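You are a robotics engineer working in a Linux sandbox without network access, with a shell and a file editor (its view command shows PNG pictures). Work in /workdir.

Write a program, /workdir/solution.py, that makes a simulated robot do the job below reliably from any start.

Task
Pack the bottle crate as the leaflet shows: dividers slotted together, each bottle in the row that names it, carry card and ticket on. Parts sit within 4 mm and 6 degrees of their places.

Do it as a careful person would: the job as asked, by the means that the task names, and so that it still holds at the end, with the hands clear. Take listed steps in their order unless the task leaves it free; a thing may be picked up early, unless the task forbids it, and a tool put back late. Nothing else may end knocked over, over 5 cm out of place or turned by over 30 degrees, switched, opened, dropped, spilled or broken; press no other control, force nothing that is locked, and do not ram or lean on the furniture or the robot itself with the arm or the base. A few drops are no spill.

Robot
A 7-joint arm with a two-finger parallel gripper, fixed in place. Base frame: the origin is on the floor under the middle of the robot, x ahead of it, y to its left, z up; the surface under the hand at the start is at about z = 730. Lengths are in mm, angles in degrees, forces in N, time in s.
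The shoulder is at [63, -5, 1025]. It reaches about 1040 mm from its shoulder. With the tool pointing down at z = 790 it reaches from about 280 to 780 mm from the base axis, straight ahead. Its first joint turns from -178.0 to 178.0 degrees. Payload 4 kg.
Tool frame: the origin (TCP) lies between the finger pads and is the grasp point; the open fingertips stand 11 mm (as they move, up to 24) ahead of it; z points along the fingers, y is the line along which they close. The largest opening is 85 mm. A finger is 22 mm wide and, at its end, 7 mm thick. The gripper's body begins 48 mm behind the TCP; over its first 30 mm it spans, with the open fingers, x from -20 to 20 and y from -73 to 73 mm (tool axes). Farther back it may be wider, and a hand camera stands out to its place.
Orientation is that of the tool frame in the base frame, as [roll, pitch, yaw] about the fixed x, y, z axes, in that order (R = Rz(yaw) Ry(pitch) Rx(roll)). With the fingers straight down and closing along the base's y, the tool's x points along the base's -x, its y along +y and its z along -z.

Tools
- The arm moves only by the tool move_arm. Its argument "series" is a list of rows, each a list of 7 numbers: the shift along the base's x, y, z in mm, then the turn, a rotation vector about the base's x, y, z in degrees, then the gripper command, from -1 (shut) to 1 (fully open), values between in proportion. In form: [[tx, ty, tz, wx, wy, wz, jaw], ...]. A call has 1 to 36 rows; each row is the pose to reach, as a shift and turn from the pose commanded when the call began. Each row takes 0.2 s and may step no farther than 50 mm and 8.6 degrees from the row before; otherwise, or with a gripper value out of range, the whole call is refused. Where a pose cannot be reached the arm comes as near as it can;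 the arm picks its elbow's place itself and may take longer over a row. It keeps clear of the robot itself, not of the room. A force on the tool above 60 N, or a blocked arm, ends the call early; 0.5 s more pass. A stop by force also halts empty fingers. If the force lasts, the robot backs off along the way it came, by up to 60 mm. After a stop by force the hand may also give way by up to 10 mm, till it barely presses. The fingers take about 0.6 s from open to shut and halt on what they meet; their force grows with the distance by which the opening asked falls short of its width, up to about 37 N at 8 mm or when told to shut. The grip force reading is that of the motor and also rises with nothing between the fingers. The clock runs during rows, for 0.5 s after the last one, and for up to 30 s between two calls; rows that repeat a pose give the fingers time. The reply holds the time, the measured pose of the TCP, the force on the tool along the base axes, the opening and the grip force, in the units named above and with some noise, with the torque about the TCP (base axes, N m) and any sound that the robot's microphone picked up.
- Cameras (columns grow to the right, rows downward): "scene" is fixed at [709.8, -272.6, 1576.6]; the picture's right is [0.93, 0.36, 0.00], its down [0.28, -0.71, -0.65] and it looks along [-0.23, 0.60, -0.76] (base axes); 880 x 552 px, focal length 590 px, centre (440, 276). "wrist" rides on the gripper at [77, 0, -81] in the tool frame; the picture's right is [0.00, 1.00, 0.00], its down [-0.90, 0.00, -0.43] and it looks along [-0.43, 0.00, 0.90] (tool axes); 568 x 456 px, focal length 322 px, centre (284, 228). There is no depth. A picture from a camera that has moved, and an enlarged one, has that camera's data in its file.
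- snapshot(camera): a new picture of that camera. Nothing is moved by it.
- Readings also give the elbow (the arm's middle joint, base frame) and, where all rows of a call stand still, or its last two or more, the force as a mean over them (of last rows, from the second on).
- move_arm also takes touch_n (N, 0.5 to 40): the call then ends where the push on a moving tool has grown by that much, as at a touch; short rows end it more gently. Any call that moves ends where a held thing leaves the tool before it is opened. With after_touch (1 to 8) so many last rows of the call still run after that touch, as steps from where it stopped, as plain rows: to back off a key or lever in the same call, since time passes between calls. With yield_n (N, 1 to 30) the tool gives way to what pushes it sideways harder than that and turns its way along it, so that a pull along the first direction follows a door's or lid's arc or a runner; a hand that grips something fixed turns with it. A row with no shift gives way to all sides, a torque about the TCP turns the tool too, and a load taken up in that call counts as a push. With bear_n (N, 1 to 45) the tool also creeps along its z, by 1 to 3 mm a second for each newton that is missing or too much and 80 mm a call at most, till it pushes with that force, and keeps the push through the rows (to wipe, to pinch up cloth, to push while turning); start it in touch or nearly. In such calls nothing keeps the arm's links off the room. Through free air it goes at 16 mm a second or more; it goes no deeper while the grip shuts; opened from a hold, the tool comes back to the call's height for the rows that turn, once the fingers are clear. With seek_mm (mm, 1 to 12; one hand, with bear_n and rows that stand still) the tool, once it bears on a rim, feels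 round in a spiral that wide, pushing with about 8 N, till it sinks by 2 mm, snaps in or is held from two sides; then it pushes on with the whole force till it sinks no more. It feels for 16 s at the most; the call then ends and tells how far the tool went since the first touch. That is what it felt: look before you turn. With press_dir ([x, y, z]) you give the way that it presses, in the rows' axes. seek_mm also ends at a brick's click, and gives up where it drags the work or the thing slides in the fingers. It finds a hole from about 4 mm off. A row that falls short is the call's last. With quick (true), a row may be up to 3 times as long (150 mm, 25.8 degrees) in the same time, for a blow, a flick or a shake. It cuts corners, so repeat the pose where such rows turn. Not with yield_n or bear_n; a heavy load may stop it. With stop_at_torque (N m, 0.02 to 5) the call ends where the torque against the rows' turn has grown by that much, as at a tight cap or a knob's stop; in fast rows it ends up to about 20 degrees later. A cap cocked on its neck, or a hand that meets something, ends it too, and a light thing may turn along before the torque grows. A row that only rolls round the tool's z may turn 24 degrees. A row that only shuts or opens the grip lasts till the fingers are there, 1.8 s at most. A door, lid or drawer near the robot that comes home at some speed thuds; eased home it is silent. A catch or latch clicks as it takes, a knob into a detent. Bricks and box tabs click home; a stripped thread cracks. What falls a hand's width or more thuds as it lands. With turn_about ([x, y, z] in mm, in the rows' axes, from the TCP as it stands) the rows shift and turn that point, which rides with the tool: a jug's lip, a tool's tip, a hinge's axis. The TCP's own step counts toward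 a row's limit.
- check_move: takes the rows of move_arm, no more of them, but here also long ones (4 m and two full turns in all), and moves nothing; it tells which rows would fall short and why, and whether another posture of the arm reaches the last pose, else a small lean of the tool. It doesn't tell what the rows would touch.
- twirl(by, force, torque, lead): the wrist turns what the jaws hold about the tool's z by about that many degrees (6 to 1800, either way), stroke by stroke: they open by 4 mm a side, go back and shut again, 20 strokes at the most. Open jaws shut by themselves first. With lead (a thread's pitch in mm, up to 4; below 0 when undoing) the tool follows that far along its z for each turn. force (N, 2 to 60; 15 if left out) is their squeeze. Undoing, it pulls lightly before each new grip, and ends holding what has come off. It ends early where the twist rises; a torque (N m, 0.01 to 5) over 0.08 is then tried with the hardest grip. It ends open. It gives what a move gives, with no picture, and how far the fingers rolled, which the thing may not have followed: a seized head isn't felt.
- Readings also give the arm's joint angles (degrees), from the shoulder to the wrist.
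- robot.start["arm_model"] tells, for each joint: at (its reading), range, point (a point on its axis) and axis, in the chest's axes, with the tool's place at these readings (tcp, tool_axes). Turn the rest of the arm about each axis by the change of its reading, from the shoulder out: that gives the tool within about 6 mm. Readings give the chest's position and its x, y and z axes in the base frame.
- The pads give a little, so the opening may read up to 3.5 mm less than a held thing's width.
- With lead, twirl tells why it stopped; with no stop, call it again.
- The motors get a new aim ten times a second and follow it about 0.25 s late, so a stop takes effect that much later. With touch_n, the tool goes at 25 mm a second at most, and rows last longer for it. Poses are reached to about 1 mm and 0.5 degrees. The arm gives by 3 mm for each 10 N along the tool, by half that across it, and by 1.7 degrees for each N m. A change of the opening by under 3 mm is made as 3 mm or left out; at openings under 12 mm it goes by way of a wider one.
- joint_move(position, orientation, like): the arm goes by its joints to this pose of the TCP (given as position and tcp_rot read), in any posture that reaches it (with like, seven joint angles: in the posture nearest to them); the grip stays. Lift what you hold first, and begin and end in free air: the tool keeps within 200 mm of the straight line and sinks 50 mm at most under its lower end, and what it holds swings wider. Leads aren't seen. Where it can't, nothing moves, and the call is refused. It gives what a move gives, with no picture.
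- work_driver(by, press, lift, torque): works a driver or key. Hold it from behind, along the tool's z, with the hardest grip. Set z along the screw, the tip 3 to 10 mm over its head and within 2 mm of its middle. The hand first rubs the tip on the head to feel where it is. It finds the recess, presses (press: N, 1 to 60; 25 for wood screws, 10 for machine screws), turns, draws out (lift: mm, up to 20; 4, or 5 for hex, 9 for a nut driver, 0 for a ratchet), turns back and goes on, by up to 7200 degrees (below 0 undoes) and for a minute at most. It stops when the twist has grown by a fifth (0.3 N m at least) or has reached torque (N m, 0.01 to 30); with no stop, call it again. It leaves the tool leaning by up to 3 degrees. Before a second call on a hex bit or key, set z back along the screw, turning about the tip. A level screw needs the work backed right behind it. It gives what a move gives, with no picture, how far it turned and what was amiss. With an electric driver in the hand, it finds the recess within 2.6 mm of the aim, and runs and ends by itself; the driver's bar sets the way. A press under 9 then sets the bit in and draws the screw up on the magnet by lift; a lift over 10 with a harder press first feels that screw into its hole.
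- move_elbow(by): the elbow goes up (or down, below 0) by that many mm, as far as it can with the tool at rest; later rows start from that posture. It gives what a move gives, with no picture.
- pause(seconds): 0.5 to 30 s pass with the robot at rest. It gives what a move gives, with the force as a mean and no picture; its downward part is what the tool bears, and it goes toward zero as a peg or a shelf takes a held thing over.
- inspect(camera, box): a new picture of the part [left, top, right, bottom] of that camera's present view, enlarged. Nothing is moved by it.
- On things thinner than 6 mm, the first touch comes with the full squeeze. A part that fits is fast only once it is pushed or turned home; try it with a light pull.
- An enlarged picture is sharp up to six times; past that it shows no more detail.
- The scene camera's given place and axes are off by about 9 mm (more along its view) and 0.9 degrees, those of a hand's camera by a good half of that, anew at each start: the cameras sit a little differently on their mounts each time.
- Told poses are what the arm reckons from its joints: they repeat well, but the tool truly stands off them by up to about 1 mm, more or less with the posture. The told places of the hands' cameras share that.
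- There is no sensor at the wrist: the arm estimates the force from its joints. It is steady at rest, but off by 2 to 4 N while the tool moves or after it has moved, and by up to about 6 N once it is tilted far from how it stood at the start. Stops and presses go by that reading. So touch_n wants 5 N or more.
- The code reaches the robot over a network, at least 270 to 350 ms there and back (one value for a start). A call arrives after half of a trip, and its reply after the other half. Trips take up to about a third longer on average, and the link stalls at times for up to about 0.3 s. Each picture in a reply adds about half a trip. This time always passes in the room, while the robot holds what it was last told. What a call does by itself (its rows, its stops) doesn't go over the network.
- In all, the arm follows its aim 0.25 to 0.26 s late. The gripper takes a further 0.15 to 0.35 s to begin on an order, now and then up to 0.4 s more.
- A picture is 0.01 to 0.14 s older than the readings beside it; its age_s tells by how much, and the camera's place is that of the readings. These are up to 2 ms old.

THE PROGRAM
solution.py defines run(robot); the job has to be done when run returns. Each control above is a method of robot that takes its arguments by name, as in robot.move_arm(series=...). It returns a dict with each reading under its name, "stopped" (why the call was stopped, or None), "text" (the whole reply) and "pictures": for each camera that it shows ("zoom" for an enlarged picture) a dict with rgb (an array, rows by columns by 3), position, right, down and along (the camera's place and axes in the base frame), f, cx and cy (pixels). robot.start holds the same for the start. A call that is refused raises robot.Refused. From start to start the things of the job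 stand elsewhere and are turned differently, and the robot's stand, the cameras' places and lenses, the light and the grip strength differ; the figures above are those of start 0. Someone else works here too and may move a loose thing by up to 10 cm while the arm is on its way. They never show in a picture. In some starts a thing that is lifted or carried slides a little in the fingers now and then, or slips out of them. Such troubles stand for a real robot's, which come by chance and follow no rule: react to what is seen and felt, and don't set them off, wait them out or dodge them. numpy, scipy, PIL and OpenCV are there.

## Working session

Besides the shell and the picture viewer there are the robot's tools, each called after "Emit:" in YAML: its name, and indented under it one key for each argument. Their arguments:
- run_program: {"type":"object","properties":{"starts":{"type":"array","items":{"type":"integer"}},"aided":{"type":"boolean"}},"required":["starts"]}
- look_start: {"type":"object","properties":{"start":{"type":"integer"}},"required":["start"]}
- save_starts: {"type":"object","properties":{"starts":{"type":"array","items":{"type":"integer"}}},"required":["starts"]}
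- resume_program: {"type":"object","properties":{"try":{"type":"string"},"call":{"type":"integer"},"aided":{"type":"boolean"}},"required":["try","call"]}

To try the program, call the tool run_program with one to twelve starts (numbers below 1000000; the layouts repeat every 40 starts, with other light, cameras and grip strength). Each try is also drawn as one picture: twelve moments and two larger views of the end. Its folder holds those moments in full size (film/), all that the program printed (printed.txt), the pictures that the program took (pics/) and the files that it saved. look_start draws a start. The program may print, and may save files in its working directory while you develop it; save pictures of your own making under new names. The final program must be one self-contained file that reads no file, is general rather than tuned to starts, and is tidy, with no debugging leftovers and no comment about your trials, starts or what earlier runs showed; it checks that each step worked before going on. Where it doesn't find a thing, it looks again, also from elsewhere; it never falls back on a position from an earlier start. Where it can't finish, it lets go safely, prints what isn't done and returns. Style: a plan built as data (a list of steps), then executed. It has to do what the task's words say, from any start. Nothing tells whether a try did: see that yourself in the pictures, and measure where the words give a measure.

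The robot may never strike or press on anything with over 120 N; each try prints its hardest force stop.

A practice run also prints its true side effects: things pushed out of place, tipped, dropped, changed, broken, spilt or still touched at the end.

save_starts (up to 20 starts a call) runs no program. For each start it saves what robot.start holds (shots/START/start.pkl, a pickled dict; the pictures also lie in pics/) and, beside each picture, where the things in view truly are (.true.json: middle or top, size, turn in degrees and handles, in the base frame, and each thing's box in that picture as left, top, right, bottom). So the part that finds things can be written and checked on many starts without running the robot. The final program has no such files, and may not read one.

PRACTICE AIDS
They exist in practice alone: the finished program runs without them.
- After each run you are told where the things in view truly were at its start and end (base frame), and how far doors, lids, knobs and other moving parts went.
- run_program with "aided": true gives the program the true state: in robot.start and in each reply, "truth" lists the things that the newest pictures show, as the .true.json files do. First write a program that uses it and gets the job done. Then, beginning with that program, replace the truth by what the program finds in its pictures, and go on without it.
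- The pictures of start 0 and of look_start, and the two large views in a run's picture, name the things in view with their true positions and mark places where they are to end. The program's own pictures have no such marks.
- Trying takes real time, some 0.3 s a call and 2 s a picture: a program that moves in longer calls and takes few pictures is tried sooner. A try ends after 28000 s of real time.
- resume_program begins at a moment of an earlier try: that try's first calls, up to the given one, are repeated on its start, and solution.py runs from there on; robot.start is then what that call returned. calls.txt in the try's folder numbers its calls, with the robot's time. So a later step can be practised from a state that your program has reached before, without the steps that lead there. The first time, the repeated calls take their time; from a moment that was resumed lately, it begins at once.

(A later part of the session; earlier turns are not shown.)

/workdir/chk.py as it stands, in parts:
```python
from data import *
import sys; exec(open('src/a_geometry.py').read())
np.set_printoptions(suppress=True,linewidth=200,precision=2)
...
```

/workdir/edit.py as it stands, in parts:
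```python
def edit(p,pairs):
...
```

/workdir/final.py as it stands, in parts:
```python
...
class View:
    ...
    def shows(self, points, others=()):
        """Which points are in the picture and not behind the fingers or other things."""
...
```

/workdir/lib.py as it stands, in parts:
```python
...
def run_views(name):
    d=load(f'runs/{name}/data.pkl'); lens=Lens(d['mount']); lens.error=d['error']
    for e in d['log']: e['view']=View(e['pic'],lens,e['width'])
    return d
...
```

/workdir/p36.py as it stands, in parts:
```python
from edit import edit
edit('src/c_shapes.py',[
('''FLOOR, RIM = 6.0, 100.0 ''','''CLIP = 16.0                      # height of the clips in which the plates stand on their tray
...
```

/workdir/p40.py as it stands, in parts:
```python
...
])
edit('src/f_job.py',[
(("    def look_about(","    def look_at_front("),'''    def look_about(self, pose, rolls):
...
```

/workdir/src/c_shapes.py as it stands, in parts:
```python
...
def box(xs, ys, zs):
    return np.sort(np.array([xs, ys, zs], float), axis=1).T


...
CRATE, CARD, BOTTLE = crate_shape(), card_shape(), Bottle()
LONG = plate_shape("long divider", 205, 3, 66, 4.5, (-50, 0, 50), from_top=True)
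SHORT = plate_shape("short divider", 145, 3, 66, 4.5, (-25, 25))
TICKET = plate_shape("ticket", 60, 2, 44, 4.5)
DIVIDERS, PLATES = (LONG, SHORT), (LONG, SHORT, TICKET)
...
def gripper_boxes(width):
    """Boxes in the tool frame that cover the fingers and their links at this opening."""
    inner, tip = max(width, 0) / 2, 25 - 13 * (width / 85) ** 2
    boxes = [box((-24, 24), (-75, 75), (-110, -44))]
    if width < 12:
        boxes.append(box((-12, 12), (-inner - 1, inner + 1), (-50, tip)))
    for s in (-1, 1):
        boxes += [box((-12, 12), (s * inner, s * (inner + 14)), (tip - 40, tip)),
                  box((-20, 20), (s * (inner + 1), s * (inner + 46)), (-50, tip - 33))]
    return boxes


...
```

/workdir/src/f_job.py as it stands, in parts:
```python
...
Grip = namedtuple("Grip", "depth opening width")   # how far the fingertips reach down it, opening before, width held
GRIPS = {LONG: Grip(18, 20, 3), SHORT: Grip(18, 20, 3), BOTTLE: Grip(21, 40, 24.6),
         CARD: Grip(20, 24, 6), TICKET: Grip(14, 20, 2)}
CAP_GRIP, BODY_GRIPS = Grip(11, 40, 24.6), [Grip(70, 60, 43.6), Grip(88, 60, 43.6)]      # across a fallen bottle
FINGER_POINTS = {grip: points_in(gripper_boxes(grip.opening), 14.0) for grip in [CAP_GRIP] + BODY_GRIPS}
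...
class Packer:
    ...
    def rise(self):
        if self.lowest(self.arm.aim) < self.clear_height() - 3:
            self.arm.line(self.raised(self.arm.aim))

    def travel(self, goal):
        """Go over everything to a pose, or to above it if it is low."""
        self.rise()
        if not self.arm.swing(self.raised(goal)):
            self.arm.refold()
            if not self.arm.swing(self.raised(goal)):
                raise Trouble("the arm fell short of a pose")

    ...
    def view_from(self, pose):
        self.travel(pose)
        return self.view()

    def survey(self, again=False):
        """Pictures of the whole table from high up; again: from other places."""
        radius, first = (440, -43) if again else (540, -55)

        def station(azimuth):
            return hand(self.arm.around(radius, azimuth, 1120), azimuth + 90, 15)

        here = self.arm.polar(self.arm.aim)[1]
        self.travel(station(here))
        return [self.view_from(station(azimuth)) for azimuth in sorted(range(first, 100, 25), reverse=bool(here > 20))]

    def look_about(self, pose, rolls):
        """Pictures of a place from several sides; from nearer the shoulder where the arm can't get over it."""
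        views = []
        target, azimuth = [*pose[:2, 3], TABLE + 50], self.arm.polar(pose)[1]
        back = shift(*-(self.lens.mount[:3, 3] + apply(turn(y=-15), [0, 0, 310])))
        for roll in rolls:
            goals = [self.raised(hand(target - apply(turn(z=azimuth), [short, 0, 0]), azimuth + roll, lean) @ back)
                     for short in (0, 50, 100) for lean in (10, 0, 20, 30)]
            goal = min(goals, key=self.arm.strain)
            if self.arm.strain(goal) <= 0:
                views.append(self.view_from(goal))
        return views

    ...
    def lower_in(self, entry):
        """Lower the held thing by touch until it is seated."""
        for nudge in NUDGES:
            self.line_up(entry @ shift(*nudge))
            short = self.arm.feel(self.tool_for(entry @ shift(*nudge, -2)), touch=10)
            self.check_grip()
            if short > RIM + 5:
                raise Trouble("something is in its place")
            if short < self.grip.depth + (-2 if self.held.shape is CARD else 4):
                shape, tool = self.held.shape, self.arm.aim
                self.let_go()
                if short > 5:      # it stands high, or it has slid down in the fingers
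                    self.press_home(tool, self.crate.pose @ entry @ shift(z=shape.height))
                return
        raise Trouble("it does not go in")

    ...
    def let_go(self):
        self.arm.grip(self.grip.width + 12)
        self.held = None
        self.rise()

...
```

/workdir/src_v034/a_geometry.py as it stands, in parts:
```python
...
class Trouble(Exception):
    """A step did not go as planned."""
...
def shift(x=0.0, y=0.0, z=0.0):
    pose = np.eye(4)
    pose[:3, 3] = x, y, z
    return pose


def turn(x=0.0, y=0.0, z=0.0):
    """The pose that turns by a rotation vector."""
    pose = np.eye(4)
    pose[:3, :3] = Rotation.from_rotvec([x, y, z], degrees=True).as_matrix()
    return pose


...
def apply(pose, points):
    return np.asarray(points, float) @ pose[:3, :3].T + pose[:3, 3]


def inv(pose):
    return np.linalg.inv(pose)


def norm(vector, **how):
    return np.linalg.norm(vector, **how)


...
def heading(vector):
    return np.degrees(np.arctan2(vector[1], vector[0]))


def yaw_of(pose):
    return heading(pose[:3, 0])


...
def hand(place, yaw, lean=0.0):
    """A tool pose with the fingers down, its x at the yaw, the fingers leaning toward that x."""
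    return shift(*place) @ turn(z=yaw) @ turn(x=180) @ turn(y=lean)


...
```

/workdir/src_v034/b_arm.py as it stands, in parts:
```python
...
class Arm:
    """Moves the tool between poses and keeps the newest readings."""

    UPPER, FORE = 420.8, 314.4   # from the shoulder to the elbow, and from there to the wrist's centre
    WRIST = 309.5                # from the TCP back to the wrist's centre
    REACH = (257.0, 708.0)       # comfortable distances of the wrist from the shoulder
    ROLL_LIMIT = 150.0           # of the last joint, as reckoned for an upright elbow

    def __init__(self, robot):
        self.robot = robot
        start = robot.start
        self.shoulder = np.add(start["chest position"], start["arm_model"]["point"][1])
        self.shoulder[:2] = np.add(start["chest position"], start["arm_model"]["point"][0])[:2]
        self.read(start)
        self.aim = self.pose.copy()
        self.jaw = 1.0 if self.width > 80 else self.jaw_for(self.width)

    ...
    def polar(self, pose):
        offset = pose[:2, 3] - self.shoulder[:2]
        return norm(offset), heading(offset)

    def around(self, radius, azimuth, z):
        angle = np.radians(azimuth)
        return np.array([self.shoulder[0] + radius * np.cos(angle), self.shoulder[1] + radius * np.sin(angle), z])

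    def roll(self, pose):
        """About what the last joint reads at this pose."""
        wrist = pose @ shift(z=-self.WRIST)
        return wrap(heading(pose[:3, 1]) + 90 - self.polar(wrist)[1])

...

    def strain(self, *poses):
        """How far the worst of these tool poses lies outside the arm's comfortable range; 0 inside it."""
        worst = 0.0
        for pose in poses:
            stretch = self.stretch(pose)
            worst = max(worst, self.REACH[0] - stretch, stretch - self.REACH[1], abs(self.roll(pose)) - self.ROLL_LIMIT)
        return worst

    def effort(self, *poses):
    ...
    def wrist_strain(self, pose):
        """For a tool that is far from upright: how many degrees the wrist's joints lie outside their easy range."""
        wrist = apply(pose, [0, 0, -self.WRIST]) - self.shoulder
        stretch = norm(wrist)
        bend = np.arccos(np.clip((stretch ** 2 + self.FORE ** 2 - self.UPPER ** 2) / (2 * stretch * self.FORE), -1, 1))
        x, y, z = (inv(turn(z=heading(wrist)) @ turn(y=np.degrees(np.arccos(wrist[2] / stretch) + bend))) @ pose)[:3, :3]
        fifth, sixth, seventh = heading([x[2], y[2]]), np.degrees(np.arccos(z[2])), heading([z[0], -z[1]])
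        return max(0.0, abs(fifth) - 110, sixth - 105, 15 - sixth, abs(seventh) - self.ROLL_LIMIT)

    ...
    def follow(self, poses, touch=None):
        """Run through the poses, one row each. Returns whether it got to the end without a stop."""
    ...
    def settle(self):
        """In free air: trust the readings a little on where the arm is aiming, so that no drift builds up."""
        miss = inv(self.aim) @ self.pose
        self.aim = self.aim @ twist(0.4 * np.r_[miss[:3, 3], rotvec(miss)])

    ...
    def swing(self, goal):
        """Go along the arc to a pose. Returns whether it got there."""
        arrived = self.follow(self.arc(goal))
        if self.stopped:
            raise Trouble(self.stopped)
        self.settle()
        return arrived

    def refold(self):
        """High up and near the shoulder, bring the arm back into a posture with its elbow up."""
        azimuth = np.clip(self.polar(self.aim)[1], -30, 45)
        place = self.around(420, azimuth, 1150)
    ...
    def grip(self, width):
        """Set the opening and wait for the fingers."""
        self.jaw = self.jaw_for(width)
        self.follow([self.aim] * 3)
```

```bash
cd /workdir && cat > p41.py <<'EOF'
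from edit import edit
edit('src/b_arm.py',[
('''    ROLL_LIMIT = 150.0           # of the last joint, as reckoned for an upright elbow
''','''    ROLL_LIMIT = 150.0           # of the last joint, as reckoned for an upright elbow
    MAST = (68.0, 385.0)         # the robot's mast: past this azimuth the elbow may rise only so far over the shoulder
'''),
('''    def strain(self, *poses):''','''    def near_mast(self, pose):
        """How far the elbow comes into the room that is kept free round the robot's mast; below 0 outside it."""
        wrist = apply(pose, [0, 0, -self.WRIST]) - self.shoulder
        spread = corner(norm(wrist), self.UPPER, self.FORE)
        elbow = self.UPPER * np.sin(np.radians(heading([norm(wrist[:2]), wrist[2]]) + spread))
        return min(heading(wrist) - self.MAST[0], elbow - self.MAST[1])

    def strain(self, *poses):'''),
('''            worst = max(worst, self.REACH[0] - stretch, stretch - self.REACH[1], abs(self.roll(pose)) - self.ROLL_LIMIT)
''','''            worst = max(worst, self.REACH[0] - stretch, stretch - self.REACH[1],
                        abs(self.roll(pose)) - self.ROLL_LIMIT, self.near_mast(pose))
'''),
('''        stretch = norm(wrist)
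        bend = np.arccos(np.clip((stretch ** 2 + self.FORE ** 2 - self.UPPER ** 2) / (2 * stretch * self.FORE), -1, 1))
        x, y, z = (inv(turn(z=heading(wrist)) @ turn(y=np.degrees(np.arccos(wrist[2] / stretch) + bend))) @ pose)[:3, :3]
''','''        droop = heading([wrist[2], norm(wrist[:2])]) + corner(norm(wrist), self.FORE, self.UPPER)
        x, y, z = (inv(turn(z=heading(wrist)) @ turn(y=droop)) @ pose)[:3, :3]
'''),
('''        if self.stopped:
            raise Trouble(self.stopped)
        self.settle()
        return arrived

    def refold(self):
        """High up and near the shoulder, bring the arm back into a posture with its elbow up."""
''','''        if self.stopped and "robot's body" not in self.stopped:
            raise Trouble(self.stopped)
        self.settle()
        return arrived

    def leave_mast(self):
        """Where the elbow is high beside the mast, turn away about the shoulder before going any higher."""
        if self.near_mast(self.aim) > -10:
            angle = self.polar(self.aim @ shift(z=-self.WRIST))[1] - self.MAST[0] + 10
            steps = np.linspace(0, angle, int(angle / 3) + 2)[1:]
            self.follow([shift(*self.shoulder) @ turn(z=-step) @ shift(*-self.shoulder) @ self.aim for step in steps])

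    def refold(self):
        """High up and near the shoulder, bring the arm back into a posture with its elbow up."""
        self.leave_mast()
'''),
])
edit('src/a_geometry.py',[
('''def yaw_of(pose):''','''def corner(a, b, opposite):
    """The angle of a triangle between its sides a and b."""
    return np.degrees(np.arccos(np.clip((a ** 2 + b ** 2 - opposite ** 2) / (2 * a * b), -1, 1)))


def yaw_of(pose):'''),
])
edit('src/c_shapes.py',[
('''                  box((-20, 20), (s * (inner + 1), s * (inner + 46)), (-50, tip - 33))]''',
'''                  box((-14, 14), (s * (inner + 1), s * (inner + 22)), (tip - 42, tip - 28)),
                  box((-20, 20), (s * (inner + 1), s * (inner + 46)), (-50, tip - 40))]'''),
])
edit('src/f_job.py',[
(('GRIPS = {LONG','CAP_GRIP, BODY_GRIPS ='),'''GRIPS = {LONG: Grip(32, 18, 3), SHORT: Grip(32, 18, 3), BOTTLE: Grip(21, 40, 24.6),
         CARD: Grip(30, 24, 6), TICKET: Grip(14, 20, 2)}
ENGAGED = {LONG: 36, SHORT: 27, BOTTLE: 25, CARD: 18}      # a thing that stops less short of its seat may be let go
'''),
(('''        radius, first = (440''','''    def look_about('''),'''        def station(azimuth):
            radius = 440 if again and azimuth < self.arm.MAST[0] else 540
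            return hand(self.arm.around(radius, azimuth, 1120), azimuth + 90, 15)

        self.rise()
        self.arm.leave_mast()
        here = self.arm.polar(self.arm.aim)[1]
        self.travel(station(here))
        azimuths = sorted(range(-43 if again else -55, 100, 25), reverse=bool(here > 20))
        return [self.view_from(station(azimuth)) for azimuth in azimuths]

'''),
("if short < self.grip.depth + (-2 if self.held.shape is CARD else 4):","if short < ENGAGED[self.held.shape]:"),
("        self.arm.grip(self.grip.width + 12)\n","        self.arm.grip(self.grip.width + (10 if self.held.shape in DIVIDERS else 12))\n"),
])
EOF
python p41.py; grep -n "let_go" src/f_job.py; cat > t46.py <<'EOF'
from lib import *
d=run_views('038_start174'); ims=[]
for call in (43,49,75):
    v=[e['view'] for e in d['log'] if e['call']==call][0]
    yy,xx=np.mgrid[0:456,0:568]; rays=np.dstack([(xx-v.centre[0])/v.f,(yy-v.centre[1])/v.f,np.ones_like(xx)]).reshape(-1,3)*400
    m=~v.shows(apply(v.pose,rays)).reshape(456,568); im=v.rgb.copy()
    cs,_=cv2.findContours(m.astype(np.uint8),cv2.RETR_LIST,cv2.CHAIN_APPROX_NONE); cv2.drawContours(im,cs,-1,(0,255,0),1); ims.append(im[200:])
cv2.imwrite('tmp/a.png',np.hstack(ims[:2])[...,::-1])
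EOF
python t46.py
```

```text
360:        self.let_go()
431:                self.let_go()
490:    def let_go(self):
507:            self.let_go()
```

View /workdir/tmp/a.png

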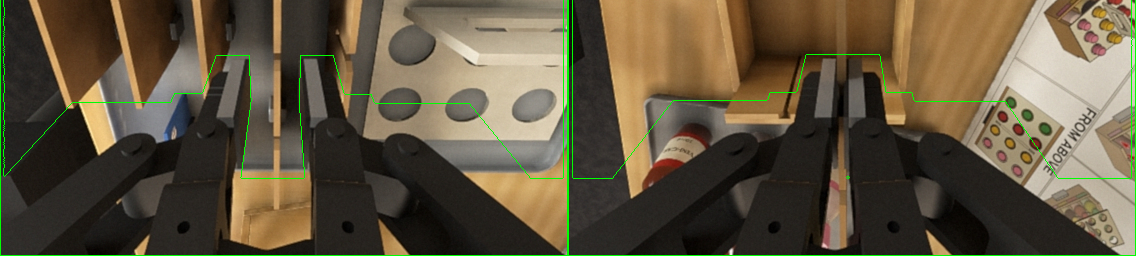

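```bash
cd /workdir && cat mk.sh && wc -l src/*.py dev.py && ls runs | tail -20
```

```text
cd /workdir; cat src/[a-y]_*.py > final.py; if [ "$1" = final ]; then cp final.py solution.py; else cat final.py dev.py > solution.py; fi; python -m py_compile solution.py && wc -l solution.py
  104 src/a_geometry.py
  184 src/b_arm.py
  205 src/c_shapes.py
  273 src/d_vision.py
  263 src/e_finding.py
  617 src/f_job.py
   86 dev.py
 1732 total
035_start139
035_start82
036_start125
037_start125
038_start160
038_start161
038_start162
038_start164
038_start166
038_start168
038_start170
038_start172
038_start174
038_start176
038_start177
038_start179
039_start44
040_start44
041_start161
042_start161
```

```bash
cd /workdir && cat src/a_geometry.py src/b_arm.py
```

```text
"""Pack a bottle crate: dividers, bottles, carry card and ticket, in the leaflet's order.

Lengths are in mm, angles in degrees, forces in N. Poses are 4 x 4 matrices in the base frame.
"""
import contextlib
import itertools
from collections import Counter, namedtuple

import cv2
import numpy as np
from scipy.ndimage import map_coordinates, maximum_filter
from scipy.optimize import least_squares, linear_sum_assignment
from scipy.spatial.transform import Rotation


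class Trouble(Exception):
    """A step did not go as planned."""


# ---------------------------------------------------------------- poses

def shift(x=0.0, y=0.0, z=0.0):
    pose = np.eye(4)
    pose[:3, 3] = x, y, z
    return pose


def turn(x=0.0, y=0.0, z=0.0):
    """The pose that turns by a rotation vector."""
    pose = np.eye(4)
    pose[:3, :3] = Rotation.from_rotvec([x, y, z], degrees=True).as_matrix()
    return pose


def twist(six):
    return shift(*six[:3]) @ turn(*six[3:6])


def rotvec(pose):
    return Rotation.from_matrix(pose[:3, :3]).as_rotvec(degrees=True)


def apply(pose, points):
    return np.asarray(points, float) @ pose[:3, :3].T + pose[:3, 3]


def inv(pose):
    return np.linalg.inv(pose)


def norm(vector, **how):
    return np.linalg.norm(vector, **how)


def wrap(angle, period=360.0):
    return (angle + period / 2) % period - period / 2


def heading(vector):
    return np.degrees(np.arctan2(vector[1], vector[0]))


def corner(a, b, opposite):
    """The angle of a triangle between its sides a and b."""
    return np.degrees(np.arccos(np.clip((a ** 2 + b ** 2 - opposite ** 2) / (2 * a * b), -1, 1)))


def yaw_of(pose):
    return heading(pose[:3, 0])


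def tilt_of(pose):
    return np.degrees(np.arccos(np.clip(pose[2, 2], -1, 1)))


def leans(pose):
    return tilt_of(pose) > 6


def standing(x, y, z, yaw=0.0):
    return shift(x, y, z) @ turn(z=yaw)


def hand(place, yaw, lean=0.0):
    """A tool pose with the fingers down, its x at the yaw, the fingers leaning toward that x."""
    return shift(*place) @ turn(z=yaw) @ turn(x=180) @ turn(y=lean)


def at_height(pose, z):
    return shift(z=z - pose[2, 3]) @ pose


def straight(start, goal, step):
    """Poses along the straight way from the start to the goal, at most so many mm and 6 degrees apart."""
    place, move, spin = start[:3, 3], goal[:3, 3] - start[:3, 3], rotvec(goal @ inv(start))
    count = max(1, int(np.ceil(max(norm(move) / step, norm(spin) / 6))))
    return [shift(*(place + move * k)) @ turn(*(spin * k)) @ shift(*-place) @ start for k in np.arange(1, count + 1) / count]


def gap(a, b):
    """The level distance between two poses."""
    return norm(a[:2, 3] - b[:2, 3])


# ---------------------------------------------------------------- the arm

class Arm:
    """Moves the tool between poses and keeps the newest readings."""

    UPPER, FORE = 420.8, 314.4   # from the shoulder to the elbow, and from there to the wrist's centre
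    WRIST = 309.5                # from the TCP back to the wrist's centre
    REACH = (257.0, 708.0)       # comfortable distances of the wrist from the shoulder
    ROLL_LIMIT = 150.0           # of the last joint, as reckoned for an upright elbow
    MAST = (68.0, 385.0)         # the robot's mast: past this azimuth the elbow may rise only so far over the shoulder

    def __init__(self, robot):
        self.robot = robot
        start = robot.start
        self.shoulder = np.add(start["chest position"], start["arm_model"]["point"][1])
        self.shoulder[:2] = np.add(start["chest position"], start["arm_model"]["point"][0])[:2]
        self.read(start)
        self.aim = self.pose.copy()
        self.jaw = 1.0 if self.width > 80 else self.jaw_for(self.width)

    def read(self, reply):
        self.pose = shift(*reply["position"])
        self.pose[:3, :3] = Rotation.from_euler("xyz", reply["tcp_rot"], degrees=True).as_matrix()
        self.width = reply["width"]
        self.force = np.array(reply["wrist_force"])
        self.joints = np.array(reply["joint angles"])
        self.stopped = reply["stopped"]

    @staticmethod
    def jaw_for(width):
        return float(np.clip(width / 42.5 - 1, -1, 1))

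    def polar(self, pose):
        offset = pose[:2, 3] - self.shoulder[:2]
        return norm(offset), heading(offset)

    def around(self, radius, azimuth, z):
        angle = np.radians(azimuth)
        return np.array([self.shoulder[0] + radius * np.cos(angle), self.shoulder[1] + radius * np.sin(angle), z])

    def roll(self, pose):
        """About what the last joint reads at this pose."""
        wrist = pose @ shift(z=-self.WRIST)
        return wrap(heading(pose[:3, 1]) + 90 - self.polar(wrist)[1])

    def stretch(self, pose):
        return norm(apply(pose, [0, 0, -self.WRIST]) - self.shoulder)

    def near_mast(self, pose):
        """How far the elbow comes into the room that is kept free round the robot's mast; below 0 outside it."""
        wrist = apply(pose, [0, 0, -self.WRIST]) - self.shoulder
        spread = corner(norm(wrist), self.UPPER, self.FORE)
        elbow = self.UPPER * np.sin(np.radians(heading([norm(wrist[:2]), wrist[2]]) + spread))
        return min(heading(wrist) - self.MAST[0], elbow - self.MAST[1])

    def strain(self, *poses):
        """How far the worst of these tool poses lies outside the arm's comfortable range; 0 inside it."""
        worst = 0.0
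        for pose in poses:
            stretch = self.stretch(pose)
            worst = max(worst, self.REACH[0] - stretch, stretch - self.REACH[1],
                        abs(self.roll(pose)) - self.ROLL_LIMIT, self.near_mast(pose))
        return worst

    def effort(self, *poses):
        """A cost for working at these tool poses: high outside the comfortable range, slight where it is cramped."""
        return 10 * self.strain(*poses) + 0.5 * max(0.0, self.REACH[0] + 35 - min(map(self.stretch, poses)))

    def wrist_strain(self, pose):
        """For a tool that is far from upright: how many degrees the wrist's joints lie outside their easy range."""
        wrist = apply(pose, [0, 0, -self.WRIST]) - self.shoulder
        droop = heading([wrist[2], norm(wrist[:2])]) + corner(norm(wrist), self.FORE, self.UPPER)
        x, y, z = (inv(turn(z=heading(wrist)) @ turn(y=droop)) @ pose)[:3, :3]
        fifth, sixth, seventh = heading([x[2], y[2]]), np.degrees(np.arccos(z[2])), heading([z[0], -z[1]])
        return max(0.0, abs(fifth) - 110, sixth - 105, 15 - sixth, abs(seventh) - self.ROLL_LIMIT)

    def too_low(self, pose):
        """How much higher the tool has to be for its wrist to keep clear of the shoulder."""
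        x, y, z = apply(pose, [0, 0, -self.WRIST]) - self.shoulder
        room = self.REACH[0] ** 2 - x ** 2 - y ** 2
        return max(0.0, np.sqrt(room) - z) if room > 0 else 0.0

    def rows(self, poses):
        back = inv(self.aim)
        return [[*map(float, pose[:3, 3] - self.aim[:3, 3]), *map(float, rotvec(pose @ back)), self.jaw] for pose in poses]

    def can_follow(self, poses):
        """Whether the arm would reach all of these poses in turn."""
        some = poses[::-1][::len(poses) // 30 + 1][::-1]
        try:
            return "would fall short" not in self.robot.check_move(series=self.rows(some))["text"]
        except self.robot.Refused:
            return False

    def follow(self, poses, touch=None):
        """Run through the poses, one row each. Returns whether it got to the end without a stop."""
        options = {} if touch is None else {"touch_n": float(touch)}
        poses = poses + [poses[-1]]
        for first in range(0, len(poses), 24):
            chunk = poses[first:first + 24]
            self.read(self.robot.move_arm(series=self.rows(chunk), **options))
            self.aim = chunk[-1]
            miss = inv(self.aim) @ self.pose
            if self.stopped or norm(miss[:3, 3]) > 6 or norm(rotvec(miss)) > 3:
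                self.aim = self.pose.copy()
                return False
        return True

    def settle(self):
        """In free air: trust the readings a little on where the arm is aiming, so that no drift builds up."""
        miss = inv(self.aim) @ self.pose
        self.aim = self.aim @ twist(0.4 * np.r_[miss[:3, 3], rotvec(miss)])

    def line(self, goal, step=25.0):
        """Go straight to a pose."""
        if not self.follow(straight(self.aim, goal, step)):
            raise Trouble(self.stopped or "the arm fell short of a pose")

    def feel(self, goal, touch, step=10.0):
        """Go straight toward a pose until the push has grown by so much. Returns how far short it ends."""
        start, way = self.aim, goal[:3, 3] - self.aim[:3, 3]
        whole = self.follow(straight(self.aim, goal, step), touch)
        short = (goal[:3, 3] - self.pose[:3, 3]) @ way / norm(way)
        if not whole and norm(rotvec(inv(start) @ self.pose)) < 3:
            self.aim = shift(*(-short * way / norm(way))) @ goal
        return short

    def arc(self, goal, step=40.0):
        """Poses along a way to the goal that goes round the shoulder and rolls as the last joint allows."""
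        start = self.aim
        (r0, a0), (r1, a1) = self.polar(start), self.polar(goal)
        wrists = [self.polar(pose @ shift(z=-self.WRIST))[1] for pose in (start, goal)]
        roll = self.joints[6] + wrap(self.roll(start) - self.joints[6])
        spin = self.roll(goal) - roll + wrap(wrists[1] - wrists[0])
        rest = rotvec(turn(z=-spin) @ goal @ inv(start))
        length = norm([r1 - r0, np.radians(a1 - a0) * max(r0, r1), goal[2, 3] - start[2, 3]])
        count = max(1, int(np.ceil(max(length / step, (abs(spin) + norm(rest)) / 7))))
        poses = []
        for k in np.arange(1, count + 1) / count:
            chord = self.polar(start + (goal - start) * k)[0]
            pose = turn(z=spin * k) @ turn(*(rest * k)) @ start
            pose[:3, 3] = self.around(max(chord, min(r0 + (r1 - r0) * k, 450)), a0 + (a1 - a0) * k,
                                      start[2, 3] + (goal[2, 3] - start[2, 3]) * k)
            poses.append(pose)
        lift = shift(z=max(map(self.too_low, poses)))
        if lift[2, 3] < 3:
            return poses
        return straight(start, lift @ start, step) + [lift @ pose for pose in poses] + straight(lift @ goal, goal, step)

    def swing(self, goal):
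        """Go along the arc to a pose. Returns whether it got there."""
        arrived = self.follow(self.arc(goal))
        if self.stopped and "robot's body" not in self.stopped:
            raise Trouble(self.stopped)
        self.settle()
        return arrived

    def leave_mast(self):
        """Where the elbow is high beside the mast, turn away about the shoulder before going any higher."""
        if self.near_mast(self.aim) > -10:
            angle = self.polar(self.aim @ shift(z=-self.WRIST))[1] - self.MAST[0] + 10
            steps = np.linspace(0, angle, int(angle / 3) + 2)[1:]
            self.follow([shift(*self.shoulder) @ turn(z=-step) @ shift(*-self.shoulder) @ self.aim for step in steps])

    def refold(self):
        """High up and near the shoulder, bring the arm back into a posture with its elbow up."""
        self.leave_mast()
        azimuth = np.clip(self.polar(self.aim)[1], -30, 45)
        place = self.around(420, azimuth, 1150)
        self.swing(shift(*(place - self.aim[:3, 3])) @ self.aim)
        angles = Rotation.from_matrix(hand(place, azimuth)[:3, :3]).as_euler("xyz", degrees=True)
        try:
            self.read(self.robot.joint_move(position=place.tolist(), orientation=angles.tolist(),
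                                            like=[float(azimuth), 15, 0, 70, 0, 95, 0]))
        except self.robot.Refused as refusal:
            raise Trouble("the arm is stuck in an awkward posture") from refusal
        self.aim = self.pose.copy()

    def grip(self, width):
        """Set the opening and wait for the fingers."""
        self.jaw = self.jaw_for(width)
        self.follow([self.aim] * 3)
```

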